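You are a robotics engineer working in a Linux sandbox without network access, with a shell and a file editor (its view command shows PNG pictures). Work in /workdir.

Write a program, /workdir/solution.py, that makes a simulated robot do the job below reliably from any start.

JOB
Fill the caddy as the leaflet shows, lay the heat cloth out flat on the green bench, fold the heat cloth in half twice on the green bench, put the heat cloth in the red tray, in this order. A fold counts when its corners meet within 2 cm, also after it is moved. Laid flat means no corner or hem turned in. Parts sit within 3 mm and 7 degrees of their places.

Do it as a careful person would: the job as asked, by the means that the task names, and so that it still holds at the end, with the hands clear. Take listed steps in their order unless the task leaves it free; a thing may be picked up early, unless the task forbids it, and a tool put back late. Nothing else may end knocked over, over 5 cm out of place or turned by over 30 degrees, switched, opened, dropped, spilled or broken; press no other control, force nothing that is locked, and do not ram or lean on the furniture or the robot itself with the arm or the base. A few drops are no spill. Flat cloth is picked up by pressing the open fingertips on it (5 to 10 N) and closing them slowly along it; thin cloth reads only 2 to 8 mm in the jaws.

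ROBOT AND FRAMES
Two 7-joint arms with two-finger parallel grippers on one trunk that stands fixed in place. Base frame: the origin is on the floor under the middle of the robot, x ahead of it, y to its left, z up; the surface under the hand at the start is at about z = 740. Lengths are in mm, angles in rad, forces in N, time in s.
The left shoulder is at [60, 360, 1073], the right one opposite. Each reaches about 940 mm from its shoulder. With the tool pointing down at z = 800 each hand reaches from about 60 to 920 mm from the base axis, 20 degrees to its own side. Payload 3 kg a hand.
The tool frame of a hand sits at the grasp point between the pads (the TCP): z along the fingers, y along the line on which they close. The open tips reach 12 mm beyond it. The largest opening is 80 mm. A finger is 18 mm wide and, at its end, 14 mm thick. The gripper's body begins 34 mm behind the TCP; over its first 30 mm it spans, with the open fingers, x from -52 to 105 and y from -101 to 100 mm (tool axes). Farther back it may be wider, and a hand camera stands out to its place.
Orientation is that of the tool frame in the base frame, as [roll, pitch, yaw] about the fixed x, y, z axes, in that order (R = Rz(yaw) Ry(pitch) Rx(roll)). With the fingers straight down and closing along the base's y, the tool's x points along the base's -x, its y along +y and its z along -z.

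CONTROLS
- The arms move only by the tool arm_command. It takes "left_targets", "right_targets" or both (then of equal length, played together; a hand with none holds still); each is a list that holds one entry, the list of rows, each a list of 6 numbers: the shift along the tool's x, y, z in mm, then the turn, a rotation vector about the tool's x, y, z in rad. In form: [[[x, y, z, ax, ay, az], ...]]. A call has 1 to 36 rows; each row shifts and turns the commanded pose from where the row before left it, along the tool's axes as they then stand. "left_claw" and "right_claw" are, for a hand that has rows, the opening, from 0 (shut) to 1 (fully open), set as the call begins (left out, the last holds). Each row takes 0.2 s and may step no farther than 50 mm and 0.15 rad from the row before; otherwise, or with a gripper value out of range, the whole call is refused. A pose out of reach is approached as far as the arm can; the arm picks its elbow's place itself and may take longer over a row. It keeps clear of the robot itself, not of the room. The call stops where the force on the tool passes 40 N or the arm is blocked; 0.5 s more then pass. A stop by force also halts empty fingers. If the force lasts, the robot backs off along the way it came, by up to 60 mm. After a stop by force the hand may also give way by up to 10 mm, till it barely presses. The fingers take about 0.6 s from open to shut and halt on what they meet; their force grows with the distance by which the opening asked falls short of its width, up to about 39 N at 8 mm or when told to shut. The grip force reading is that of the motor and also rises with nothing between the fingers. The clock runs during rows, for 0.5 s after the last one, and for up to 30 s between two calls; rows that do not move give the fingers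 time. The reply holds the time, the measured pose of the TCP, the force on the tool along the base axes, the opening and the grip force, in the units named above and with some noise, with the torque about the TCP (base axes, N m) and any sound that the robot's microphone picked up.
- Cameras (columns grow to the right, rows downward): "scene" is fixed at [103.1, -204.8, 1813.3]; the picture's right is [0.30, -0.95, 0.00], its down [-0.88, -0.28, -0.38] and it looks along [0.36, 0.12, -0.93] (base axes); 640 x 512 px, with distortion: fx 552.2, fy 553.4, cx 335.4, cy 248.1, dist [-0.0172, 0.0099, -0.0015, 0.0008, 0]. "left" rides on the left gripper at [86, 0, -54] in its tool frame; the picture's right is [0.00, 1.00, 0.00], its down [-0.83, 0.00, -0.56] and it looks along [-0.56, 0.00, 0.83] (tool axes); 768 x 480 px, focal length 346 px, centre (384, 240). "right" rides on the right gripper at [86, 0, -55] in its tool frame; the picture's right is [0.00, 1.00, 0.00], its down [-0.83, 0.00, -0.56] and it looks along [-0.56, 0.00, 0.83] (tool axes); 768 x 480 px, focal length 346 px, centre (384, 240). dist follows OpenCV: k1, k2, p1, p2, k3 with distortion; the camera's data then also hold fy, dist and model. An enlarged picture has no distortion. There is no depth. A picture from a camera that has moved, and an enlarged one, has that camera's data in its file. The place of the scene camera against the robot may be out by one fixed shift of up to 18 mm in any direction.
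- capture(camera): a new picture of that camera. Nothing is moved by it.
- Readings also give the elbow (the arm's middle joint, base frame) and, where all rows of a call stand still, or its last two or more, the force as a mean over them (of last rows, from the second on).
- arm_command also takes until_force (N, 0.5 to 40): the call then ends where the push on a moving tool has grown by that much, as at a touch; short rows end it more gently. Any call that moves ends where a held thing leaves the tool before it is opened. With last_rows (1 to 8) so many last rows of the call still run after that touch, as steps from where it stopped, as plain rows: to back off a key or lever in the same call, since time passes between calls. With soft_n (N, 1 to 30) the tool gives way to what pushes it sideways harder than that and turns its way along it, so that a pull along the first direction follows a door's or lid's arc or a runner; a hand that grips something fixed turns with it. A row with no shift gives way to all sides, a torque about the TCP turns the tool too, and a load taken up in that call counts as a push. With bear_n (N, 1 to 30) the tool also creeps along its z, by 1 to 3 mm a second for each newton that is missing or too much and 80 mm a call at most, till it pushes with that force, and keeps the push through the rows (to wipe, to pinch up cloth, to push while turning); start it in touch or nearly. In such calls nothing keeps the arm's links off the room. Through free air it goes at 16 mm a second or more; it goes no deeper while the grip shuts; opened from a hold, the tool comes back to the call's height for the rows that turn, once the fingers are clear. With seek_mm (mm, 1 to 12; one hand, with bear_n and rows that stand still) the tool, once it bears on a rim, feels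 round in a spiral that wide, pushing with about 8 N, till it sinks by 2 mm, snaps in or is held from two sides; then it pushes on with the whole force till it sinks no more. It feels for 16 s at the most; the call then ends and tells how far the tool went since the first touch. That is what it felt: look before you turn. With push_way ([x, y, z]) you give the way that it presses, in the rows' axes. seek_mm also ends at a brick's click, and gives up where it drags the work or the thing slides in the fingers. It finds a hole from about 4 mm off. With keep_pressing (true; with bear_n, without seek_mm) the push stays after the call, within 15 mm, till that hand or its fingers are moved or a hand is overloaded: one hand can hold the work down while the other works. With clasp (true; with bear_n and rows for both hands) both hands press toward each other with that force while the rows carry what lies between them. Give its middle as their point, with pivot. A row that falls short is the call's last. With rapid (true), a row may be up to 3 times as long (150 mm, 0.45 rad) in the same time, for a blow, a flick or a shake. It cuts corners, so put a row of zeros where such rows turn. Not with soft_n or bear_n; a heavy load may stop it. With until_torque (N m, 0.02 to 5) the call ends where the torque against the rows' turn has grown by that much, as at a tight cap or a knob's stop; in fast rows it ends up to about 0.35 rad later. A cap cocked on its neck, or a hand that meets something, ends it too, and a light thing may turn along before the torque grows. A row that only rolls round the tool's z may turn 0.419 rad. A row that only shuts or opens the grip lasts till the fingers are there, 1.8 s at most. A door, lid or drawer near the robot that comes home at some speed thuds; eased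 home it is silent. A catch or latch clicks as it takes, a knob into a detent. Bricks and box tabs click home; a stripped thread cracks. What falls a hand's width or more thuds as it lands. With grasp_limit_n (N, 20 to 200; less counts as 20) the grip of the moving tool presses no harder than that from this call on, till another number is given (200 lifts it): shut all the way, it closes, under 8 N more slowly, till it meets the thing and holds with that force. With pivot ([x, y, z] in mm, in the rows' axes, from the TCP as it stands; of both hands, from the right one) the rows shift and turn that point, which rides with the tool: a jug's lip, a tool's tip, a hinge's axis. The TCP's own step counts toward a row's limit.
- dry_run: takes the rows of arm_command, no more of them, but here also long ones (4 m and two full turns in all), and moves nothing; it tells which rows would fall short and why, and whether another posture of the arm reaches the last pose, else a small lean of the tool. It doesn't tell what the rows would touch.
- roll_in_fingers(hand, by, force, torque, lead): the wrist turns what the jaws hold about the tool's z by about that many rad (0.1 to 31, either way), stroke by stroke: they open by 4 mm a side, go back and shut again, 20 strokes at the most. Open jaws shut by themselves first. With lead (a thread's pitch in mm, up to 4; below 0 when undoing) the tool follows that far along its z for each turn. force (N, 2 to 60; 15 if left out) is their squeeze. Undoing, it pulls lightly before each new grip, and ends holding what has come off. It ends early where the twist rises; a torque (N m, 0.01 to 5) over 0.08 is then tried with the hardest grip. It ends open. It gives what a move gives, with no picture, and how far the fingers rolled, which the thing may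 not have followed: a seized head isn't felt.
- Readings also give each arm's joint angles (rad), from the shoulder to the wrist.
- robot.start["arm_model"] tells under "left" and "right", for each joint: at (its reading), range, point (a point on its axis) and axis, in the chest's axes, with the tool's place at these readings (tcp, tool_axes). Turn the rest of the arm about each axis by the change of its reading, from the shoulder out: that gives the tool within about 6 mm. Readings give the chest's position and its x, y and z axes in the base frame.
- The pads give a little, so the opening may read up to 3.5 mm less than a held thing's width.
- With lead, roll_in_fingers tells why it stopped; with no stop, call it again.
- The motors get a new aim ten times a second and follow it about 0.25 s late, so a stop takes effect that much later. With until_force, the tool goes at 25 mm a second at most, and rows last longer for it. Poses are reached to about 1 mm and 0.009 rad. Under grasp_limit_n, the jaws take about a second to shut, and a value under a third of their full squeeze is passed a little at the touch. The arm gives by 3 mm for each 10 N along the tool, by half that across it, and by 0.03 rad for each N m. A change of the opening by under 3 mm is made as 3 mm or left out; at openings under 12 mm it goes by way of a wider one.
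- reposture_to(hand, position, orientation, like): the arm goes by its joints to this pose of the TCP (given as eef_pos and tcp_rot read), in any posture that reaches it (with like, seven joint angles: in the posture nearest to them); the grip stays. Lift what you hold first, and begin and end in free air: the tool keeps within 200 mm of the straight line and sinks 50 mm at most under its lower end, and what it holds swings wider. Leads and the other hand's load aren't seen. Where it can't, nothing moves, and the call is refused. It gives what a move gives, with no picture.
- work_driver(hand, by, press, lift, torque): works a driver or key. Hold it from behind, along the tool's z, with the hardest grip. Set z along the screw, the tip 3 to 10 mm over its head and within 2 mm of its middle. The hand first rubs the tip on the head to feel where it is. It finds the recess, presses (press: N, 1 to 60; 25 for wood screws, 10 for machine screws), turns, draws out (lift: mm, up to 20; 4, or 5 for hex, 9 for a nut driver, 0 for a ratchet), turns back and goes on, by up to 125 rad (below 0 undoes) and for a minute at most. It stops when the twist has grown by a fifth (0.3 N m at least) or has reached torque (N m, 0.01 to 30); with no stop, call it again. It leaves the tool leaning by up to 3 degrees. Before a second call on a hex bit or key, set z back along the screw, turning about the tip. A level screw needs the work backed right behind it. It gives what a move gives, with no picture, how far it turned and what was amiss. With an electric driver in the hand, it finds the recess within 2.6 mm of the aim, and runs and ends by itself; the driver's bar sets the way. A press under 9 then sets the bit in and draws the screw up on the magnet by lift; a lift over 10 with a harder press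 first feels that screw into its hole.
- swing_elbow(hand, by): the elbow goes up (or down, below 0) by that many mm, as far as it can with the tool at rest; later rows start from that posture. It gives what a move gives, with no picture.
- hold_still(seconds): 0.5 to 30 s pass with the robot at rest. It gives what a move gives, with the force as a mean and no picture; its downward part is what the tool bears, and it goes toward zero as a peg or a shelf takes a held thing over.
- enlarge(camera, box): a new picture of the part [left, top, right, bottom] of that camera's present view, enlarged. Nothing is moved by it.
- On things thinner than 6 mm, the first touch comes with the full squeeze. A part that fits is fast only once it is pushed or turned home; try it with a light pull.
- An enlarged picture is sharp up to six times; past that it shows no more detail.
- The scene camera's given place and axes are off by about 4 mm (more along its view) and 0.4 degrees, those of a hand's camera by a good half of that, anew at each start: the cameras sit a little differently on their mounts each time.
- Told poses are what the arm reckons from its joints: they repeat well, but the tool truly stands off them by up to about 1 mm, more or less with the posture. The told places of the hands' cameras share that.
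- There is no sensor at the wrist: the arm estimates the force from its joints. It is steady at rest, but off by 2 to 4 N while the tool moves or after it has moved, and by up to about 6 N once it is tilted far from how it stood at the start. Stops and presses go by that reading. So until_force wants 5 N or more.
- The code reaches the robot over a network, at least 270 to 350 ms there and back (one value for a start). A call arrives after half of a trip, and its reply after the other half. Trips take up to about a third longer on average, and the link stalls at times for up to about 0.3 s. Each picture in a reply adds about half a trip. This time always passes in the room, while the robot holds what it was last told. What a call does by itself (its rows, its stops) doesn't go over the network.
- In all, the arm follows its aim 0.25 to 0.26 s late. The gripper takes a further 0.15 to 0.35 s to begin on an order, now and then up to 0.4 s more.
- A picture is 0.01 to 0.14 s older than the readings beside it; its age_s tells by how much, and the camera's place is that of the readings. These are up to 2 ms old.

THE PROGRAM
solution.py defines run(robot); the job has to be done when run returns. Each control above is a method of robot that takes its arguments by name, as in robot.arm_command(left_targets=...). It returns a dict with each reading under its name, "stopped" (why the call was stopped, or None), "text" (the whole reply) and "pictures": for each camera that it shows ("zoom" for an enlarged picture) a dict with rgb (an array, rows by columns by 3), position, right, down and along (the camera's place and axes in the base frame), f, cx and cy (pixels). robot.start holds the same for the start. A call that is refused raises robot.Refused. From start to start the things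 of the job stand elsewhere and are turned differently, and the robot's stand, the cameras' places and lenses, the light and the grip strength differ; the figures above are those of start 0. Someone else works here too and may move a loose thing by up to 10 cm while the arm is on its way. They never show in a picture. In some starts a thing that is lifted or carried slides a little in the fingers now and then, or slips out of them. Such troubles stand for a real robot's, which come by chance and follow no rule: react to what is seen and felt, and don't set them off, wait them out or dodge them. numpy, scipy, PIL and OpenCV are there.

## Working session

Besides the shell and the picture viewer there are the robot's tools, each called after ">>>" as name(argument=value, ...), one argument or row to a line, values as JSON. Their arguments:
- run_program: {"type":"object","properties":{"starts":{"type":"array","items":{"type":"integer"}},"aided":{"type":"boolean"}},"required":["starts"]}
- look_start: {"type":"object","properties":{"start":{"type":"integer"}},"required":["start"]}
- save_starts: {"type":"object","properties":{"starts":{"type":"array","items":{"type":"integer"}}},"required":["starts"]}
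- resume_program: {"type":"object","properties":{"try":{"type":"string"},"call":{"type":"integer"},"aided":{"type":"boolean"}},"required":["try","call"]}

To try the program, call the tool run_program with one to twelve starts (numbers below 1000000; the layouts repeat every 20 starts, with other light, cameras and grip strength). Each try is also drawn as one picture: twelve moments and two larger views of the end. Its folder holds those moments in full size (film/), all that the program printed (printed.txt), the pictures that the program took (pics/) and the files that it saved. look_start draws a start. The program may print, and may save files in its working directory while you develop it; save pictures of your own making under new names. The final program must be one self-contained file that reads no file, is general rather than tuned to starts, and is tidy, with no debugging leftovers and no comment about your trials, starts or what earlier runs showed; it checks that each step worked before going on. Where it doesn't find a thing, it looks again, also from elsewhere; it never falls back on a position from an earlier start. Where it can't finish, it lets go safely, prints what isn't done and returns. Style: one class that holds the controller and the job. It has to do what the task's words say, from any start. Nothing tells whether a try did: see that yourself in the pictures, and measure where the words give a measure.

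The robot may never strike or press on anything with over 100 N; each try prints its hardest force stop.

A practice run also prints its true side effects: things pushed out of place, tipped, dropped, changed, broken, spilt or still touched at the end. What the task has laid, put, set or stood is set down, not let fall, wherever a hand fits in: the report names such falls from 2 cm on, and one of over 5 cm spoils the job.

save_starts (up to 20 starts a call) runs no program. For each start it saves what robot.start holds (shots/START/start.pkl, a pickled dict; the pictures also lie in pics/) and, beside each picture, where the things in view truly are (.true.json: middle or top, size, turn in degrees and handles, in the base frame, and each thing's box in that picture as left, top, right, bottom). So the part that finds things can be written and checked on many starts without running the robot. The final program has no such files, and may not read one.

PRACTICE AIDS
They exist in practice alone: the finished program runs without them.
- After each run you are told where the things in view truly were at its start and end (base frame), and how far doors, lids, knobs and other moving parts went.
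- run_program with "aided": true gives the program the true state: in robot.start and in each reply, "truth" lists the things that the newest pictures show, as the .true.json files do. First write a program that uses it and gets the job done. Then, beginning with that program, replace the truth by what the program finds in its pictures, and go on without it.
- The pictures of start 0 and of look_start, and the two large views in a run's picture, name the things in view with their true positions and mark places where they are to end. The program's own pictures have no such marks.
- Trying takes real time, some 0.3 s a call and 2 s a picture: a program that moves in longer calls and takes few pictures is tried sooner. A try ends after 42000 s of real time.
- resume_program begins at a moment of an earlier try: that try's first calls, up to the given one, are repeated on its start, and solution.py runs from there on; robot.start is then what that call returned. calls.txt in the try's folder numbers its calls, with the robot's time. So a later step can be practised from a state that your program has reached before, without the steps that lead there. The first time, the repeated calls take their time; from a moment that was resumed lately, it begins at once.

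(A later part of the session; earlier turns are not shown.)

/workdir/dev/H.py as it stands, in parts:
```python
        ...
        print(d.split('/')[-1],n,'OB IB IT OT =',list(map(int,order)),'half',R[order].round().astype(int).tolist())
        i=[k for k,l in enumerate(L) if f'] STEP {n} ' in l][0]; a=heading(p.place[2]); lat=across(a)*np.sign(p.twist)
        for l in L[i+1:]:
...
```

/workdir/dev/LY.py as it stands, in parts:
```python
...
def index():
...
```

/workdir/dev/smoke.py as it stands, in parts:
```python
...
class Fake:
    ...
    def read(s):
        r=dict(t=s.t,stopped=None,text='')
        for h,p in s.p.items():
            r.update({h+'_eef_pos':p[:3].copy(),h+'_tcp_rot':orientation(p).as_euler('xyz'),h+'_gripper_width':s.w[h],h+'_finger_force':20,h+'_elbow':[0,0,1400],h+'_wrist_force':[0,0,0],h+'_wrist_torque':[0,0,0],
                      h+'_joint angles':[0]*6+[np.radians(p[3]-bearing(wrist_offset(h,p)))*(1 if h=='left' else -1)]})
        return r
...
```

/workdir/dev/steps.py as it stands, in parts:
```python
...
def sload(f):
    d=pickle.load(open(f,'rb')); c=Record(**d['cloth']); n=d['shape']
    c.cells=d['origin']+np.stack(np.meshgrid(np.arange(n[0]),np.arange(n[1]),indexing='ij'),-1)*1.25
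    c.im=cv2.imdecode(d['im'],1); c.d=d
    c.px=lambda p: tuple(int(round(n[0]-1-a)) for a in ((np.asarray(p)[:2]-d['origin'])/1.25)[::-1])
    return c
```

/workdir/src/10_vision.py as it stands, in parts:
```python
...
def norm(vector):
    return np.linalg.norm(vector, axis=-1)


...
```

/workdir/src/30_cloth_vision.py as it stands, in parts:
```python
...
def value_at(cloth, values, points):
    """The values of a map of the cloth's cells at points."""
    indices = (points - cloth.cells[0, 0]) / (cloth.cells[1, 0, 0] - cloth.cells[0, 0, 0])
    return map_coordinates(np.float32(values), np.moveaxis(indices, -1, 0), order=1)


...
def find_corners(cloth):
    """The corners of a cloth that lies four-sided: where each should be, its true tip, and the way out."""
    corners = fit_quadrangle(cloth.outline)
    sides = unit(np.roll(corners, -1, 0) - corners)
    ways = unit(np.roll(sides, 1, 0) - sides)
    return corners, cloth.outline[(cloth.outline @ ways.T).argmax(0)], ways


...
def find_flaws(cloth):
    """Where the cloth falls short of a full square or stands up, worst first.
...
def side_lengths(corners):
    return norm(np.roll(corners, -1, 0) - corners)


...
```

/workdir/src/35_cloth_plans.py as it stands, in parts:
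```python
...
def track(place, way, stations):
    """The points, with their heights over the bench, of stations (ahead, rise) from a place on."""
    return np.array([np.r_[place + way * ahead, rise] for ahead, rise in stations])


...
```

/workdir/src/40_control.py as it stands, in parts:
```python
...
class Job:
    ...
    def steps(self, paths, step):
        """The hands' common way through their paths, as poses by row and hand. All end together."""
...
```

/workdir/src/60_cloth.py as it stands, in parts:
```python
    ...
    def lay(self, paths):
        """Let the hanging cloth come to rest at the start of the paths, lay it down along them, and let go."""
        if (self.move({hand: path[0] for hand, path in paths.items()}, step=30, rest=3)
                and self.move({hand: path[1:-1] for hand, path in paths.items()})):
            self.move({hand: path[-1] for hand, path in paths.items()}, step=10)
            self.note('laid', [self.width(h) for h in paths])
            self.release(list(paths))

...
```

View /workdir/v/m.png

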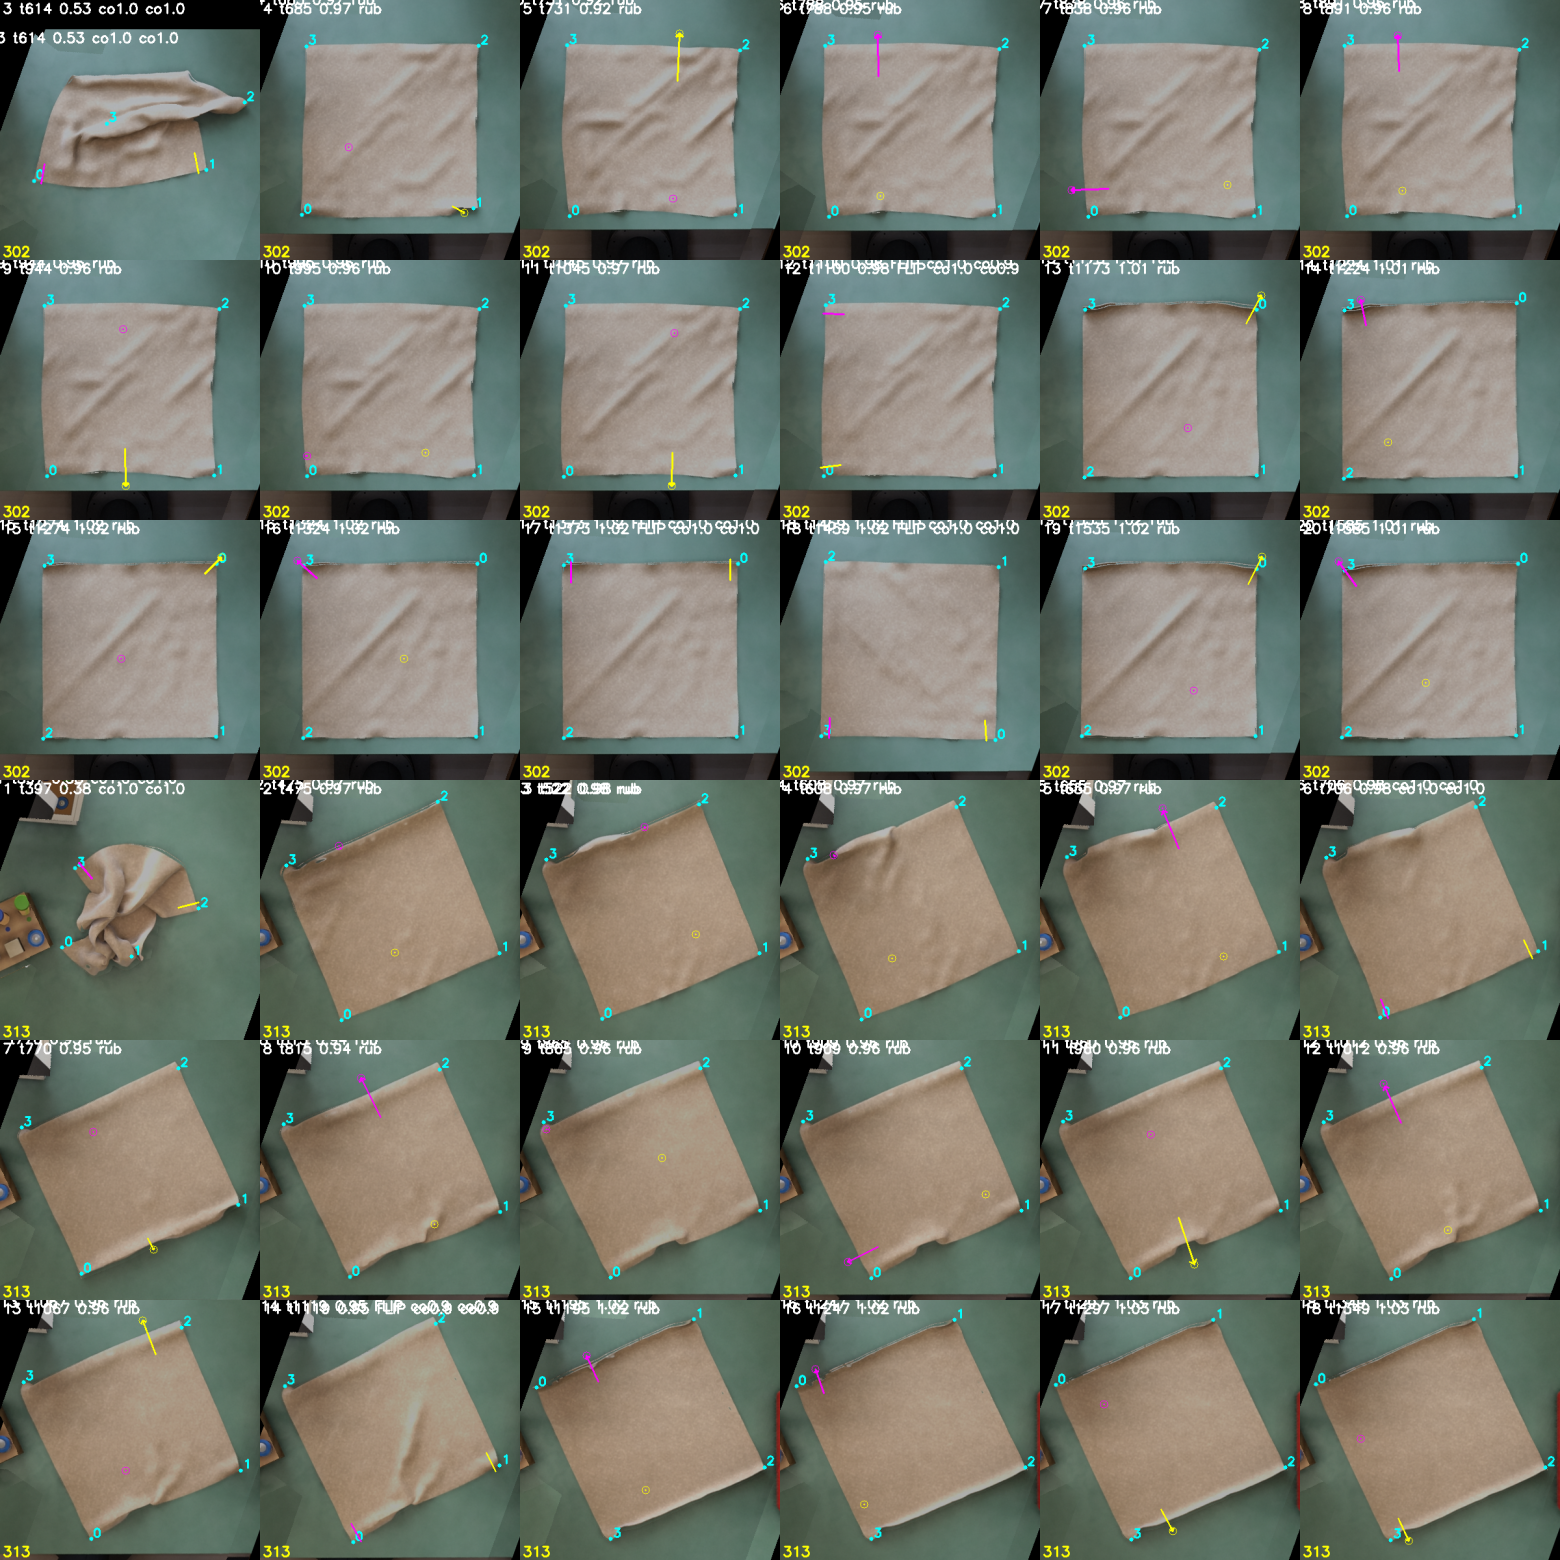

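```bash
cd /workdir; grep -E "flaws|STEP|rubstop s|move|grip|lay |taut" runs/152_start302/log.txt | sed -E "s/\{'(left|right)'.*//; s/\.0//g" | cut -c1-250 | sed -n 9,62p
```

```text
[567] lay 1 147 380 0
[600] flaws False [(([750., -71.]), 123, 15, 15, 'T', 0), (([ 573., -159.]), 49, 4, 4, '', 0), (([ 622., -151.]), 57, 4, 3, '', 0), (([ 731., -162.]), 28, 9, 9, 'T', 0), (([705., 125.]), 29, 4, 4, '', 0), (([737., 104.]), 15, 10, 8, '', 0)]
[614] STEP 3 [[548, 171, 741], [569, -160, 742], [699, -234, 741], [658, 31, 741]] 
[638] taut 309.1 [(2.5, ([-1.7,  2. ,  0.8])), (2.5, ([-0.9,  0.8, -0.3]))]
[638] lay -1 147 380 0
[671] flaws False [(([ 416., -152.]), 24, 11, 9, 'T', 0), (([407., 148.]), 8, 11, 10, 'T', 0), (([725., -51.]), 14, 6, 5, '', 0)]
[685] STEP 4 [[409, 155, 741], [421, -175, 741], [734, -185, 741], [733, 146, 741]] 
[715] flaws False [(([712., -73.]), 24, 7, 7, '', 0), (([405., 136.]), 10, 6, 6, '', 0), (([438., 141.]), 14, 2, 3, '', 0)]
[731] STEP 5 [[398, 136, 741], [400, -182, 741], [717, -191, 741], [727, 141, 741]] 
[747] move ('ELBOW', [('right', ([ 377., -309., 1134.]), ([750., -75., 755., 178.,   0.,  -0.]))])
[771] flaws False [(([716.,  41.]), 18, 3, 3, '', 0), (([407., 137.]), 9, 6, 6, '', 0), (([409., -13.]), 13, 3, 3, '', 0), (([454., 142.]), 12, 3, 3, '', 0)]
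[788] STEP 6 [[399, 136, 741], [401, -182, 741], [721, -192, 741], [727, 143, 741]] 
[803] move ('ELBOW', [('left', ([ 374.,  285., 1122.]), ([ 748.,   42.,  755., -179.,    0.,   -0.]))])
[825] flaws False [(([452., 142.]), 13, 3, 3, '', 0), (([409., -17.]), 13, 3, 3, '', 0), (([ 515., -178.]), 12, 4, 3, '', 0), (([722.,  42.]), 10, 3, 3, '', 0)]
[838] STEP 7 [[399, 137, 741], [401, -182, 741], [721, -192, 741], [728, 144, 741]] 
[875] flaws False [(([438., 143.]), 13, 2, 3, '', 1), (([722.,  41.]), 12, 3, 3, '', 0), (([409., -12.]), 13, 2, 2, '', 0)]
[891] STEP 8 [[400, 139, 741], [401, -182, 741], [721, -192, 741], [728, 144, 741]] 
[906] move ('ELBOW', [('left', ([ 376.,  292., 1118.]), ([ 748.,   41.,  756., -178.,    0.,   -0.]))])
[929] flaws False [(([439., 142.]), 13, 4, 5, '', 1), (([409., -12.]), 13, 4, 4, '', 0), (([722.,  41.]), 13, 4, 4, '', 2)]
[944] STEP 9 [[400, 139, 741], [401, -182, 741], [721, -192, 741], [728, 144, 741]] 
[949] move ('ELBOW', [('left', ([ 370.,  291., 1148.]), ([ 684.,   -7.,  754., -179.,    0.,    0.]))])
[982] flaws False [(([439., 143.]), 13, 3, 4, '', 1), (([408., -13.]), 12, 3, 3, '', 1), (([729.,  16.]), 11, 3, 3, '', 1)]
[995] STEP 10 [[400, 139, 741], [401, -182, 741], [721, -192, 741], [728, 144, 741]] 
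[1026] flaws False [(([405., -60.]), 10, 3, 3, '', 0)]
[1045] STEP 11 [[399, 148, 741], [401, -182, 742], [721, -191, 741], [728, 144, 741]] 
[1048] move ('ELBOW', [('left', ([ 373.,  274., 1110.]), ([ 675.,  -65.,  764., -181.,    0.,    0.]))])
[1083] flaws False []
[1100] STEP 12 [[399, 147, 741], [401, -182, 742], [721, -191, 741], [728, 144, 741]] 
[1103] move ('ELBOW', [('left', ([ 373.,  412., 1148.]), ([ 711.,  129.,  764., -181.,    0.,    2.]))])
[1124] taut 290.3 [(2.5, ([-1.4, -2.3,  0. ])), (2.5, ([-0.2,  5.2, -0.7]))]
[1124] lay 1 125 380 0
[1158] flaws False [(([ 731., -176.]), 8, 19, 19, '', 0), (([ 738., -127.]), 1, 17, 15, '', 0), (([724., 152.]), 9, 17, 17, '', 0)]
[1173] STEP 13 [[724, -177, 759], [405, -178, 748], [401, 154, 745], [724, 152, 756]] 
[1186] move ('ELBOW', [('right', ([ 375., -402., 1147.]), ([ 751., -187.,  755.,  151.,   -0.,    0.]))])
[1209] flaws False [(([728., 118.]), 3, 17, 13, '', 0), (([724., 151.]), 7, 17, 15, '', 0), (([ 741., -177.]), 2, 11, 11, '', 0)]
[1224] STEP 14 [[738, -179, 751], [406, -178, 749], [401, 154, 745], [724, 152, 756]] 
[1230] move ('ELBOW', [('right', ([  55.,  -42., 1149.]), ([471.,  68., 754.,  11.,  -0.,  -0.]))])
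[1260] flaws False [(([ 741., -178.]), 0, 12, 10, '', 0), (([734., 154.]), 2, 12, 12, '', 0)]
[1274] STEP 15 [[738, -179, 751], [406, -178, 749], [402, 155, 744], [734, 153, 752]] 
[1287] move ('ELBOW', [('right', ([ 375., -407., 1144.]), ([ 750., -187.,  755.,  135.,    0.,   -0.]))])
[1310] flaws False [(([ 742., -180.]), 0, 12, 11, '', 1), (([734., 153.]), 2, 12, 12, '', 0)]
[1324] STEP 16 [[738, -181, 751], [406, -178, 749], [403, 154, 745], [734, 153, 752]] 
[1359] flaws False [(([ 742., -180.]), 0, 11, 11, '', 1), (([735., 155.]), 0, 11, 11, '', 1)]
[1373] STEP 17 [[738, -181, 751], [406, -178, 749], [403, 154, 745], [736, 154, 751]] 
[1393] taut 309 [(2, ([-2.5,  2. , -0.3])), (2, ([-0.1,  2.5,  1.2]))]
[1393] lay -1 125 380 0
[1443] flaws False []
[1459] STEP 18 [[433, -177, 741], [766, -184, 742], [776, 149, 741], [441, 158, 741]] 
[1480] taut 307 [(2.5, ([-2.7,  1.8,  0.6])), (2.5, ([-0.1,  2.4,  3.7]))]
[1480] lay 1 125 380 0
[1520] flaws False [(([ 732., -180.]), 8, 17, 17, '', 0), (([ 736., -149.]), 0, 17, 15, '', 0), (([729., 152.]), 9, 17, 15, '', 0), (([ 441., -165.]), 12, 1, 2, '', 0)]
[1535] STEP 19 [[728, -180, 757], [406, -177, 747], [406, 156, 747], [729, 150, 756]] 
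[1571] flaws True [(([730., 150.]), 7, 15, 15, '', 0), (([ 744., -180.]), 1, 11, 11, '', 0), (([ 455., -169.]), 12, 2, 3, '', 0)]
[1585] STEP 20 [[741, -183, 751], [411, -179, 747], [407, 155, 747], [729, 150, 756]] 
```

```bash
cd /workdir; cat dev/steps.py; cat > dev/FL.py <<'E'
exec(open('/workdir/dev/steps.py').read())
for r in sys.argv[1:]:
  for d in sorted(glob.glob(f'/workdir/runs/{r}_start*')):
    for f in sorted(glob.glob(d+'/steps/*.pkl')):
        c=sload(f)
        if c.share<0.94: continue
        corners,tips,_=find_corners(c); hems=np.linspace(corners,np.roll(corners,-1,0),40); dd=KDTree(c.outline).query(hems)[0]
        i=np.unravel_index(dd.argmax(),dd.shape); inside=value_at(c,c.mask,hems[i][None])[0]>0.5
        X=np.array(c.d['truth']['own_corners']); p=c.d['plan']
        kind='FLAT' if p is None else 'rub' if hasattr(p,'track') else 'halve' if hasattr(p,'below') else 'relay'
        if kind=='halve': continue
        print(d[-3:],f[-6:-4],kind,f'{c.share:.2f}',side_lengths(corners).round().astype(int),side_lengths(tips).round().astype(int),round(dd.max()),'in' if inside else '',int(i[0]),'true',side_lengths(X[:,:2]).round().astype(int),(X[:,2]-741).astype(int),[(round(f.lack),round(f.height)) for f in find_flaws(c)])
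E
python dev/FL.py 152
```

```text
exec(open('/workdir/dev/V.py').read().split("if __name__")[0])
def sload(f):
    d=pickle.load(open(f,'rb')); c=Record(**d['cloth']); n=d['shape']
    c.cells=d['origin']+np.stack(np.meshgrid(np.arange(n[0]),np.arange(n[1]),indexing='ij'),-1)*1.25
    c.im=cv2.imdecode(d['im'],1); c.d=d
    c.px=lambda p: tuple(int(round(n[0]-1-a)) for a in ((np.asarray(p)[:2]-d['origin'])/1.25)[::-1])
    return c
300 02 relay 1.01 [334 335 331 333] [331 335 330 281] 39  0 true [332 334 279 294] [0 0 3 1] [(39, 14), (18, 17), (16, 11)]
300 03 FLAT 1.04 [338 333 336 336] [331 332 334 330] 5  0 true [332 335 334 330] [0 0 0 0] []
301 02 relay 0.97 [336 333 323 333] [332 295 301 330] 45  0 true [333 333 296 302] [0 0 0 0] [(45, 4), (36, 23), (31, 6)]
301 03 rub 1.03 [338 333 333 334] [338 320 331 328] 13  38 true [332 315 333 329] [0 0 0 1] [(13, 13), (7, 9)]
301 04 FLAT 1.02 [332 333 327 334] [333 330 332 328] 8 in 37 true [333 331 335 330] [0 2 0 1] []
302 04 rub 0.97 [324 328 328 333] [316 326 322 307] 24  0 true [330 313 331 324] [0 0 0 0] [(24, 11), (8, 11), (14, 6)]
302 06 rub 0.95 [319 333 316 317] [318 329 326 315] 10  2 true [318 320 335 328] [0 0 0 0] [(18, 3), (9, 6), (13, 3), (12, 3)]
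302 07 rub 0.96 [319 333 321 315] [318 329 324 317] 9  2 true [319 320 336 329] [0 0 0 0] [(13, 3), (13, 3), (12, 4), (10, 3)]
302 08 rub 0.96 [320 332 320 317] [317 330 325 319] 9  2 true [321 320 336 328] [0 0 0 0] [(13, 2), (12, 3), (13, 2)]
302 09 rub 0.96 [319 333 320 317] [316 331 324 319] 10  2 true [321 320 336 328] [0 0 0 0] [(13, 4), (13, 4), (13, 4)]
302 10 rub 0.96 [319 332 321 317] [317 330 325 319] 8  2 true [321 320 336 328] [0 0 0 0] [(13, 3), (12, 3), (11, 3)]
302 11 rub 0.97 [320 330 323 325] [315 331 326 329] 7  28 true [330 320 335 329] [0 1 0 0] [(10, 3)]
302 12 relay 0.98 [325 331 323 323] [316 330 325 329] 11  3 true [329 320 335 329] [0 1 0 0] []
302 13 rub 1.01 [331 333 333 331] [326 323 331 322] 10  3 true [319 332 323 329] [18  7  4 15] [(8, 19), (1, 17), (9, 17)]
302 14 rub 1.01 [331 335 333 328] [327 331 334 322] 10  3 true [332 332 323 331] [10  8  4 15] [(3, 17), (7, 17), (2, 11)]
302 15 rub 1.02 [331 334 333 333] [327 332 333 330] 10  3 true [332 333 332 332] [10  8  3 11] [(0, 12), (2, 12)]
302 16 rub 1.02 [331 334 335 332] [326 332 335 332] 10  3 true [332 332 331 334] [10  8  4 11] [(0, 12), (2, 12)]
302 17 relay 1.02 [331 334 335 333] [325 333 336 333] 10  3 true [332 332 333 335] [10  8  4 10] [(0, 11), (0, 11)]
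302 18 relay 1.02 [333 335 330 334] [330 328 329 331] 14  26 true [333 333 335 335] [0 1 0 0] []
302 19 rub 1.02 [330 332 334 334] [332 324 335 323] 9  3 true [322 333 323 330] [16  6  6 15] [(8, 17), (0, 17), (9, 17), (12, 1)]
302 20 rub 1.01 [333 332 332 327] [329 336 322 332] 7  4 true [330 334 322 333] [10  6  6 15] [(7, 15), (1, 11), (12, 2)]
302 21 rub 1.02 [327 333 332 334] [333 330 336 329] 8  4 true [330 334 330 334] [10  6  6  9] [(1, 11), (2, 11), (12, 2)]
302 22 rub 1.02 [332 333 334 327] [328 336 329 334] 7  4 true [329 333 330 333] [10  6  6  9] [(0, 11), (3, 10), (13, 1)]
302 23 FLAT 1.01 [327 332 333 334] [332 329 335 330] 8  4 true [329 333 330 333] [10  6  6 10] [(0, 11), (2, 11)]
303 03 rub 1.03 [329 336 337 336] [313 328 333 337] 13  38 true [325 311 331 332] [12  0  0  0] [(13, 15), (7, 15), (3, 12)]
303 04 rub 1.03 [332 336 335 333] [329 331 333 334] 5  0 true [331 329 332 332] [11  1  0  0] [(1, 11)]
303 05 FLAT 1.03 [332 335 336 333] [329 330 338 333] 4  0 true [331 329 332 337] [6 1 0 0] []
305 02 relay 0.96 [ 19 329 442 531] [328 312 379 272] 129 in 23 true [329 299 217 275] [ 0 10  4  0] [(247, 8), (165, 6), (72, 35), (62, 12), (2, 29), (17, 12), (5, 15), (2, 10)]
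305 03 rub 1.00 [337 324 326 335] [333 318 309 312] 18  0 true [333 305 288 312] [0 5 4 0] [(0, 63), (2, 55), (2, 23), (18, 12), (5, 15), (17, 6)]
305 04 rub 1.01 [337 324 326 336] [332 316 310 314] 18  0 true [332 305 288 313] [0 5 4 0] [(2, 37), (0, 27), (2, 23), (18, 12), (5, 14), (16, 4)]
305 05 rub 1.01 [337 325 326 336] [334 317 309 312] 18  0 true [334 305 288 313] [0 5 4 0] [(0, 29), (18, 12), (5, 13), (16, 5)]
305 06 rub 1.01 [337 325 326 337] [334 316 310 316] 17  0 true [333 305 288 317] [0 5 4 0] [(17, 12), (0, 17), (16, 5), (2, 13), (3, 9)]
305 07 rub 0.99 [337 319 320 338] [333 311 315 316] 16  0 true [335 301 291 318] [0 5 4 0] [(0, 15), (16, 6), (10, 11)]
305 08 rub 0.99 [337 319 320 338] [334 313 313 315] 16  0 true [334 301 291 318] [0 5 4 0] [(16, 6), (0, 15), (10, 12)]
305 09 rub 0.99 [336 319 319 338] [334 311 312 316] 16  0 true [334 301 291 318] [0 5 4 0] [(3, 55), (0, 29), (0, 21), (11, 15), (16, 6)]
305 10 rub 0.99 [336 319 319 338] [334 311 313 316] 16  0 true [334 301 291 318] [0 5 4 0] [(1, 57), (3, 45), (0, 23), (0, 21), (10, 11), (16, 5)]
305 11 rub 0.99 [336 321 319 338] [333 313 312 316] 16  0 true [334 302 291 318] [0 5 4 0] [(3, 57), (10, 13), (16, 6)]
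305 12 rub 1.00 [336 324 320 337] [333 315 310 318] 16  0 true [334 303 291 318] [0 5 4 0] [(0, 17), (16, 6), (12, 12)]
305 13 relay 1.00 [336 324 320 337] [334 316 311 317] 16  0 true [334 304 291 318] [0 5 4 0] [(1, 47), (1, 43), (0, 33), (1, 19), (16, 5), (11, 10), (3, 10)]
305 25 relay 0.94 [335 332 363 311] [313 322 342 221] 77  0 true [323 301 227 277] [6 0 8 1] [(77, 19), (62, 6), (39, 19), (29, 15), (0, 29), (19, 5), (7, 11)]
305 26 rub 0.99 [331 326 327 330] [332 298 311 304] 22  0 true [322 298 289 297] [ 8  0  8 16] [(22, 13), (21, 15), (2, 17), (7, 15), (1, 14), (11, 7)]
305 27 rub 0.98 [330 326 322 326] [327 302 316 315] 19  0 true [326 306 289 301] [ 8  0  6 16] [(19, 15), (12, 8), (0, 11)]
305 28 rub 1.01 [335 335 327 327] [333 314 308 316] 22  0 true [332 306 287 305] [6 0 6 9] [(22, 8), (12, 10)]
305 29 rub 1.00 [335 336 326 326] [332 315 306 315] 22  0 true [332 305 286 305] [6 0 7 9] [(0, 35), (22, 7), (14, 10), (3, 15), (1, 9)]
306 02 rub 0.99 [341 327 319 324] [332 320 316 329] 13  33 true [330 334 319 318] [0 0 2 0] [(15, 17), (14, 6), (2, 10)]
306 03 rub 1.01 [340 332 322 331] [332 319 325 330] 12  32 true [330 333 317 327] [0 0 2 0] [(18, 17)]
306 04 rub 0.99 [341 323 316 333] [332 308 325 333] 10 in 37 true [335 331 306 327] [0 0 1 1] [(16, 11), (5, 9)]
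306 05 rub 1.00 [339 321 321 334] [331 300 327 332] 11  0 true [334 331 297 331] [0 0 1 1] [(13, 6), (11, 7)]
306 06 rub 1.00 [339 325 321 332] [329 305 330 331] 9  0 true [332 331 303 332] [0 0 1 1] [(11, 13), (9, 8)]
306 07 rub 1.01 [338 327 324 331] [330 311 332 330] 9  0 true [332 331 311 333] [0 0 1 1] [(10, 15)]
306 08 relay 1.01 [338 326 325 332] [330 310 332 331] 9  27 true [332 331 310 334] [0 0 1 1] [(11, 12)]
306 09 rub 1.03 [337 332 337 334] [341 318 330 327] 13  38 true [330 317 332 328] [0 0 0 0] [(13, 15), (6, 10)]
306 10 rub 1.03 [333 333 337 333] [333 331 332 329] 5 in 2 true [333 333 333 330] [0 0 0 0] [(3, 9)]
306 11 FLAT 1.03 [332 336 335 334] [332 332 334 334] 4 in 2 true [334 333 333 335] [0 0 0 0] []
307 02 relay 0.96 [330 307 334 318] [331 297 331 308] 7  0 true [331 278 322 291] [0 0 0 9] [(24, 7), (18, 6), (7, 15), (7, 10)]
307 03 rub 0.95 [336 303 336 306] [339 300 324 300] 8  0 true [321 277 325 278] [ 0  1  0 11] [(27, 18), (1, 17), (1, 15)]
307 04 rub 0.94 [333 304 335 306] [338 301 322 299] 8  0 true [321 276 324 276] [ 0  2  0 11] [(26, 10), (2, 17), (0, 13)]
307 12 rub 0.95 [325 304 326 344] [319 289 324 327] 17  0 true [322 253 320 326] [0 3 7 0] [(33, 12), (17, 17), (4, 15), (10, 2)]
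307 13 rub 1.01 [324 334 325 336] [318 331 324 328] 6  0 true [326 330 320 326] [0 1 7 0] [(0, 17)]
307 14 FLAT 1.01 [324 335 326 336] [318 331 324 328] 6  0 true [326 330 320 326] [0 1 6 0] []
307 22 rub 1.01 [334 321 329 336] [331 313 325 324] 8  0 true [329 312 329 321] [ 0 12  0 16] [(8, 13), (10, 8), (4, 10)]
307 23 rub 1.01 [333 323 330 338] [330 315 332 327] 7  0 true [329 312 333 327] [ 0 12  0  5] [(12, 14), (3, 11)]
307 24 FLAT 1.02 [333 333 330 335] [331 324 333 325] 7  0 true [330 323 333 327] [ 0 11  0  5] [(2, 10)]
308 02 relay 0.95 [329 327 316 325] [328 318 284 317] 28  0 true [332 319 280 324] [0 0 2 0] [(31, 5), (28, 7), (13, 9), (12, 9), (3, 9)]
308 03 rub 1.02 [336 329 333 332] [335 315 326 324] 11  38 true [330 309 327 327] [0 0 0 0] [(11, 13)]
308 04 rub 1.02 [334 333 330 335] [319 328 323 333] 10  0 true [319 317 328 327] [0 0 0 0] [(10, 7)]
308 05 relay 1.02 [334 333 330 335] [318 328 324 332] 10  0 true [319 318 329 327] [0 0 0 0] [(10, 8)]
308 06 rub 1.04 [336 336 335 333] [326 331 324 325] 11  0 true [325 313 319 325] [ 5 11 11 10] [(11, 12), (3, 10), (11, 8)]
308 07 rub 1.04 [335 335 336 334] [328 329 337 324] 11  0 true [334 321 319 324] [ 5 14 11 10] [(2, 14), (3, 10), (11, 8)]
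308 08 relay 1.04 [336 336 336 333] [328 330 337 323] 11  0 true [334 323 320 324] [ 5 14  9 10] [(3, 12), (3, 9)]
308 09 rub 0.97 [309 339 316 333] [306 335 315 331] 4 in 18 true [334 293 330 304] [0 0 0 6] [(19, 7), (2, 11)]
308 10 rub 0.97 [320 336 311 332] [312 333 310 331] 5  0 true [333 299 325 302] [0 0 0 8] [(16, 10), (2, 11)]
308 11 rub 0.98 [318 337 315 331] [312 334 311 329] 4  0 true [332 299 326 301] [0 0 0 8] [(4, 12), (12, 6)]
308 12 rub 0.98 [315 334 315 335] [311 334 314 334] 5  0 true [336 298 329 301] [0 0 0 3] [(16, 8), (0, 9)]
308 13 rub 0.97 [318 333 311 330] [311 336 308 327] 5  0 true [329 298 327 296] [0 0 0 6] [(14, 7), (3, 11)]
308 14 rub 0.96 [312 332 318 329] [308 335 307 328] 9  0 true [330 295 326 300] [0 0 0 6] [(16, 8), (9, 11), (0, 9)]
308 20 rub 1.02 [335 328 332 336] [325 329 326 332] 7  0 true [326 317 329 319] [ 9 14 15 15] [(4, 15), (0, 15), (7, 14), (6, 13), (0, 13)]
308 21 rub 1.02 [335 329 331 335] [326 332 326 333] 7  0 true [328 320 329 319] [ 9 14 15 15] [(7, 15), (0, 15), (6, 12), (2, 12), (0, 11)]
308 22 rub 1.03 [335 329 333 336] [328 331 328 333] 6  0 true [328 319 331 325] [ 9 14 15 13] [(4, 13), (2, 13), (0, 12), (6, 11)]
308 23 rub 1.03 [335 329 333 335] [330 332 328 333] 6  0 true [328 323 331 325] [ 8 14 12 13] [(2, 11), (0, 11), (6, 11), (4, 10)]
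308 24 FLAT 1.03 [335 329 333 335] [330 330 330 333] 5  0 true [328 322 331 325] [ 8 14 12 13] [(2, 13), (0, 12), (4, 11), (5, 11)]
308 29 rub 1.02 [334 328 336 333] [325 320 334 333] 6  0 true [332 317 327 331] [ 7 14  0  9] [(3, 15), (0, 10)]
308 30 rub 1.03 [333 334 335 335] [324 327 339 333] 6  37 true [336 325 327 332] [ 6 13  0  9] [(1, 13), (0, 10)]
309 02 rub 1.01 [336 324 324 339] [331 316 327 333] 6  3 true [333 312 321 334] [0 0 0 0] [(12, 15), (5, 14)]
309 03 rub 0.97 [336 310 309 340] [331 309 309 331] 9  0 true [332 295 308 334] [0 0 0 0] [(14, 7), (16, 5)]
309 04 rub 0.98 [334 315 311 342] [331 309 315 332] 9  0 true [332 297 312 335] [0 0 0 0] [(16, 9), (12, 5), (14, 4), (9, 2)]
309 05 rub 0.98 [333 315 314 341] [330 311 317 332] 9  0 true [331 298 316 334] [0 0 0 0] [(16, 9), (12, 6)]
309 06 rub 0.98 [333 314 317 341] [330 311 319 332] 8  0 true [331 297 316 335] [0 0 0 0] [(16, 8)]
309 07 relay 0.99 [333 318 318 339] [327 317 318 334] 7  0 true [330 304 317 334] [0 0 0 0] [(13, 8)]
309 08 rub 1.03 [332 336 334 337] [317 333 329 337] 12  38 true [330 316 333 330] [0 0 1 0] [(12, 15)]
309 09 relay 1.02 [330 335 335 328] [329 334 330 332] 9 in 1 true [331 330 335 332] [0 2 0 0] []
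309 10 rub 1.03 [336 337 334 332] [336 333 330 324] 8  0 true [326 334 323 328] [15  7  4 14] [(8, 17), (5, 15), (0, 15)]
309 11 rub 1.04 [335 335 336 336] [337 333 336 335] 3  0 true [326 334 333 332] [15  7  4  7] [(3, 15), (0, 14), (0, 10)]
309 12 rub 1.05 [335 337 336 335] [335 337 338 335] 3 in 2 true [333 334 333 333] [11  7  4  7] [(0, 12), (0, 10)]
309 13 rub 1.05 [336 337 336 335] [336 339 337 334] 3 in 1 true [333 334 333 333] [11  7  4  7] [(0, 10), (0, 9)]
309 14 FLAT 1.04 [335 337 336 335] [336 338 336 335] 3 in 3 true [334 334 333 333] [11  7  4  7] [(0, 11), (0, 11)]
309 23 rub 1.01 [328 335 334 332] [315 314 324 336] 19  0 true [329 309 302 312] [0 0 4 0] [(19, 13), (9, 17), (9, 15), (7, 9)]
309 24 rub 1.03 [334 329 339 337] [335 316 319 329] 19  0 true [331 311 310 315] [0 0 4 0] [(19, 6), (8, 16), (10, 14)]
309 25 rub 1.03 [335 336 334 334] [334 319 327 331] 19  0 true [331 333 310 314] [0 0 6 0] [(19, 6)]
309 26 relay 1.02 [331 334 332 334] [332 312 327 330] 19  0 true [330 332 302 315] [0 0 4 0] [(19, 8)]
309 30 rub 0.99 [320 314 340 334] [323 320 332 325] 11  0 true [316 318 321 326] [11 13  7 18] [(13, 17), (11, 17), (15, 7), (5, 10), (4, 10), (12, 3)]
310 03 rub 1.02 [334 328 335 334] [332 318 328 310] 13  0 true [319 317 322 310] [ 2  2  2 12] [(13, 17), (7, 17)]
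310 04 rub 1.02 [326 335 338 335] [317 330 321 333] 12  0 true [322 316 322 323] [ 0  2  2 12] [(6, 17)]
310 05 rub 1.03 [332 336 336 334] [330 325 328 324] 12  0 true [323 333 324 323] [ 0  0  1 12] [(12, 7)]
310 06 relay 1.03 [331 335 335 336] [332 330 319 326] 12  0 true [325 333 322 322] [0 0 1 9] [(12, 8)]
310 07 rub 1.02 [327 334 336 338] [320 328 320 331] 9  37 true [323 313 329 320] [15 16  6  0] [(0, 15), (8, 15), (8, 12)]
310 08 rub 1.03 [330 334 335 338] [325 329 320 331] 8  0 true [322 319 329 321] [15 15  6  0] [(6, 17), (2, 17), (8, 15)]
310 09 rub 1.03 [331 334 334 338] [330 328 321 332] 8  0 true [323 325 329 321] [15 13  6  0] [(4, 17), (7, 15), (3, 12)]
310 10 rub 1.04 [330 334 338 338] [330 329 327 333] 8  0 true [323 325 329 327] [11 13  6  0] [(0, 15), (2, 13), (4, 13)]
310 11 FLAT 1.04 [331 334 337 337] [330 330 327 332] 7  0 true [324 325 329 327] [10 13  6  0] [(3, 13), (4, 13)]
310 20 rub 0.97 [327 334 313 325] [310 315 309 308] 20  0 true [313 277 312 308] [ 2  0 10  0] [(20, 8), (0, 19), (4, 15), (17, 5), (12, 9), (11, 12)]
310 21 rub 1.01 [339 339 316 335] [315 318 315 318] 19  0 true [318 283 321 311] [1 0 0 1] [(19, 9), (10, 17), (18, 6), (0, 15), (8, 12)]
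310 22 rub 1.01 [340 338 320 328] [315 318 318 313] 19  0 true [317 285 315 312] [1 0 0 1] [(19, 9), (18, 4)]
310 23 rub 1.01 [340 338 320 328] [316 318 317 312] 19  0 true [318 285 315 312] [1 0 0 1] [(19, 9), (18, 5)]
310 24 relay 1.01 [341 338 320 328] [316 318 316 318] 18  0 true [318 285 320 314] [1 0 0 2] [(17, 7)]
310 26 rub 1.01 [336 325 335 333] [320 311 312 330] 18  0 true [312 308 308 308] [10 13  9 20] [(18, 19), (17, 13), (0, 17), (5, 13), (4, 11)]
310 27 rub 1.02 [336 325 335 332] [326 324 313 331] 17  0 true [312 308 322 322] [10 13  9  7] [(17, 13), (0, 15), (4, 15), (5, 14), (4, 10)]
310 28 rub 1.02 [336 325 335 333] [325 324 325 328] 10  0 true [322 317 322 322] [10 19  9  7] [(10, 17), (0, 15), (3, 15), (4, 12), (5, 9)]
310 29 rub 1.02 [336 326 336 333] [325 324 322 330] 10  0 true [322 316 322 322] [10 19  9  7] [(10, 17), (4, 15), (4, 11), (6, 10)]
310 30 rub 1.02 [337 326 335 333] [325 324 324 329] 10  0 true [322 316 322 322] [10 19  9  7] [(10, 15), (3, 14), (3, 9)]
313 02 rub 0.97 [332 317 335 310] [329 315 330 311] 8 in 37 true [330 314 317 315] [ 0  0  0 17] [(18, 17), (3, 15), (0, 14), (11, 5)]
313 03 rub 0.98 [327 316 331 323] [325 316 323 319] 8 in 25 true [327 309 312 324] [0 0 0 0] [(15, 15), (0, 14)]
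313 04 rub 0.97 [331 317 324 327] [328 314 313 316] 11  0 true [329 302 303 325] [0 0 0 0] [(13, 37), (11, 9)]
313 05 rub 0.97 [328 313 325 337] [327 315 306 322] 16  0 true [330 302 303 325] [0 0 0 0] [(17, 7), (16, 9)]
313 06 relay 0.98 [328 316 324 336] [328 315 308 320] 16  0 true [330 302 304 325] [0 0 0 0] [(16, 10), (15, 6)]
313 07 rub 0.95 [336 312 336 303] [338 302 329 303] 10  0 true [330 287 322 304] [0 0 0 0] [(22, 20), (24, 6), (1, 15), (10, 14), (3, 10)]
313 09 rub 0.96 [321 317 337 314] [315 310 329 317] 12  15 true [315 297 318 324] [0 1 0 0] [(26, 19), (7, 11)]
313 10 rub 0.96 [322 316 340 316] [315 310 329 322] 12  15 true [316 297 321 328] [0 1 0 0] [(25, 17), (7, 9), (10, 2)]
313 11 rub 0.96 [323 316 339 316] [316 310 330 321] 12  15 true [316 297 321 328] [0 1 0 0] [(25, 17)]
313 12 rub 0.96 [323 315 338 311] [316 310 328 322] 10 in 2 true [317 298 322 329] [0 1 0 0] [(21, 10), (17, 5), (6, 9)]
313 13 rub 0.96 [322 316 338 313] [316 309 331 321] 8 in 2 true [317 298 322 329] [0 1 0 0] [(19, 7), (13, 6), (6, 9)]
313 14 relay 0.95 [325 313 331 311] [318 312 322 322] 11 in 37 true [318 299 313 328] [0 1 0 0] [(20, 9), (16, 6), (3, 9)]
313 15 rub 1.02 [337 335 334 324] [332 322 333 329] 8  0 true [329 315 327 324] [15 15 12  4] [(5, 37), (0, 19), (1, 17), (8, 14), (4, 9)]
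313 16 rub 1.02 [337 334 334 327] [329 322 334 333] 7  0 true [329 315 327 327] [13 15 12  4] [(1, 17), (2, 15), (0, 15), (7, 14), (4, 9)]
313 17 rub 1.03 [337 332 334 330] [330 322 334 334] 6  0 true [328 316 327 331] [10 15 12  4] [(2, 16), (6, 15), (1, 15), (0, 12), (4, 9)]
313 18 rub 1.03 [337 332 334 334] [330 322 332 334] 7  0 true [328 317 328 332] [10 15 11  0] [(1, 17), (6, 15), (1, 15), (0, 10)]
313 19 rub 1.03 [337 331 334 336] [332 324 333 334] 6  0 true [328 317 331 333] [10 15 11  0] [(0, 15)]
313 20 rub 1.04 [337 334 334 335] [332 329 332 337] 6  0 true [328 324 331 333] [10 11 11  0] [(2, 15), (0, 14), (2, 11), (0, 9)]
313 21 FLAT 1.04 [337 334 334 335] [333 332 337 335] 6  0 true [332 329 331 333] [10 11 11  0] [(0, 11)]
```

```bash
cd /workdir; cat > dev/FL2.py <<'E'
exec(open('/workdir/dev/steps.py').read()); import re
for r in sys.argv[1:]:
  for d in sorted(glob.glob(f'/workdir/runs/{r}_start*')):
    o=[]; L=open(d+'/log.txt').read()
    for f in sorted(glob.glob(d+'/steps/*.pkl')):
        c=sload(f); p=c.d['plan']; n=int(f[-6:-4])
        if hasattr(p,'below'): break
        X=np.array(c.d['truth']['own_corners']); S=side_lengths(X[:,:2])
        st=''
        if c.share>0.85:
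            F=find_flaws(c); w=max(F,key=lambda f:f.lack) if F else None; cs=find_corners(c)[0]
            st=(('c' if norm(cs-w.place).min()<w.lack+12 else 'h')+f'{w.lack:.0f}'+('T' if w.tent else '')) if w else '-'
        else: st=f'{c.share:.1f}'[1:]
        seg=L[L.index(f'STEP {n} '):].split('STEP')[1]; lay=re.search(r'lay (-?1) (\d+)',seg)
        a='FLAT' if p is None else ('p' if p.track[0,2]-p.track[-1,2]>3 else 's') if hasattr(p,'track') else ('F' if lay and int(lay[2])%12==5 else 'L' if lay else 'X')+''.join(q.kind[0] for q in p.pinches.values())
        o.append(st+(':'+a if len(a)==1 else ' ['+a+']'))
        if p is None: break
    print(d[-3:],' '.join(o))
E
python dev/FL2.py 133 140 144 152
```

```text
240 .4 [Lch] c55T [Lcc] - [FLAT]
242 .3 [Lch] h27 [Lcc] c12T:p c5T:p - [FLAT]
243 .3 [Lch] .8 [Lcc] c14T:p c4:s c3 [Fcc] h29:s h28:s h43:s h33:p h37:s h36:p h34:p h33:s h33:s h41 [Fcc] c6:s c4:s c3:s c2 [FLAT]
244 .3 [Lcc] c36T [Lcc] c28:s c24:p c25:p c21:s c22:s c22 [Fch] .8:s c52T:s h31:s h30:s c12T:s c12T:s c11T:p c15T:s c6 [FLAT]
247 .3 [Lcc] h15T:p h11:s c16:p c17 [Lcc] h12T:p c6T:p - [FLAT]
250 
252 .3 [Lcc] .6 [Lcc] h11:p h13:p h15:s h14:p h14 [Fcc] c13:s c13:s c6:p c5 [FLAT]
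254 
256 
257 .3 [Lch] c54T [Lcc] - [FLAT]
258 .4 [Lcc] c1:s - [FLAT]
259 .3 [Lch] c73T [Lcc] c11T:p c8:p - [Fcc] c10:s c10:s c10:s c3 [FLAT]
250 .3 [Lch] .8 [Lcc] c11:p c13T:s c12T [Fch] .8:s c12T:s c6 [FLAT]
254 .3 [Lch] .8 [Lhc] .8 [Lhc] h32T:p h32:p h29T:p h34T:p h27T:s h28T:s h15T:p h28T:s h22T:p h22T:p
256 .3 [Lcc] - [FLAT]
260 .4 [Lch] c34T [Lcc] c17:s h10:p c16:p - [Fcc] h13T:s c12:s c12:s c12:s c12:s c12:s c4 [FLAT]
263 .3 [Lch] .8 [Lcc] c15T:p - [FLAT]
267 .3 [Lcc] c2:s - [FLAT]
273 .4 [Lcc] c15T:p h14T:p - [FLAT]
275 .4 [Lcc] h16:s - [FLAT]
280 .4 [Lch] c48T [Lcc] c15:p c14:s c14:p c9:s c9:p c11 [Fcc] h33:s h32:s h32:s h39T:s h37:s h40:s
283 .3 [Lch] .8 [Lcc] - [FLAT]
287 
295 .4 [Lcc] h15:p - [FLAT]
240 .4 [Lch] c48T [Lcc] c6T:p - [FLAT]
243 .3 [Lch] .8 [Lcc] c14T:p - [FLAT]
247 .3 [Lcc] c14T:p h13T:p h12:s h15T:p h16T:s h15T [Lcc] c14T:p c17:p c16:s c16:s c2T [FLAT]
250 .3 [Lch] .8 [Xcc] .6 [Lhh] .7 [Lcc] c15T:s c15T:p c12:s c10:p - [FLAT]
253 .4 [Lcc] c13T:p c14T:p c14T:p c7T:p - [FLAT]
255 .4 [Lcc] h11:p h12:p c0:s - [FLAT]
260 .4 [Lch] h46T [Lcc] c17T:p c7T:p c14:s c15 [Fcc] c12:s c11:s c3 [FLAT]
263 .3 [Lch] .8 [Xcc] .8 [Lcc] h10:s - [FLAT]
267 .3 [Xcc] .3 [Xch] .3 [Lhc] .5 [Lch] .5 [Lch] .5 [Lch] .5 [Lcc] .5 [Lhc] .5 [Lhc] c29T:p c23T:s
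270 .3 [Lch] c58T [Lcc] c14:p c13:s - [FLAT]
273 .4 [Lcc] h14T:p - [FLAT]
275 .4 [Lcc] c11 [Lcc] c11T:p c3:s - [FLAT]
300 .4 [Lch] c39T [Lcc] - [FLAT]
301 .4 [Lch] c45 [Lcc] c13T:p - [FLAT]
302 .3 [Lhc] .4 [Lhh] .5 [Lcc] c24T:p h24:s h18:s h13:s h13:s h13:s h13:p h10:s - [Fcc] c9:s c7:s c2:s c2:s c0 [Fcc] - [Fcc] h12:s h12:s h12:s h13:s c2 [FLAT]
303 .3 [Lch] .8 [Lcc] c13T:p c1:s - [FLAT]
304 
305 .4 [Lch] c247 [Lcc] c18T:p c18T:p c18T:p c17T:p c16:s c16:s c16:p c16:p c16:p c16:p c16 [Fhc] h31:s .8:s .8 [Lhc] c53T:p c227 [Lch] .8:p .8:p .8:p .8 [Lch] .8:s c409T [Lch] c77 [Lcc] c22T:p c19T:p c22:p c22:p
306 .4 [Lch] h15T:s h18T:s h16T:p h13:s h11:p h10T:p h11 [Lcc] c13T:p c3T:p - [FLAT]
307 .3 [Lcc] h24 [Lcc] h27T:p h26T:s h35T:s h38T:s h37T [Xcc] h36T:s h30T [Fcc] h43:s h29:s h33T:s h0:s - [FLAT]
308 .3 [Lcc] h31 [Lcc] c11T:p c10:s c10 [Fcc] c11:s c11:s c3 [Fcc] h19:s h16T:s h12:s h16:s h14:p h16:s h28:p h27T:s h28T:s h25 [Fcc] h41T:s c7:s c7:s c6:s c6:s c5 [FLAT]
309 .3 [Lcc] h12:s h16:s h16T:s h16T:s h16:p h13 [Lcc] c12T:p - [Fcc] c8:s c3:s c0:s c0:s c0 [FLAT]
310 .3 [Lch] c68T [Lcc] c13T:p c6T:p c12:p c12 [Fcc] c8:s c8:s c7:s c4:s c4 [FLAT]
313 .4 [Lcc] h18T:p h15T:p h13T:p h17:s c16T [Lcc] h24:p h21T:s h26T:p h25T:s h25T:s h21T:s h19:s h20T [Fcc] c8:s c7:s c6:s c6:s h0:s h2:s c0 [FLAT]
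```

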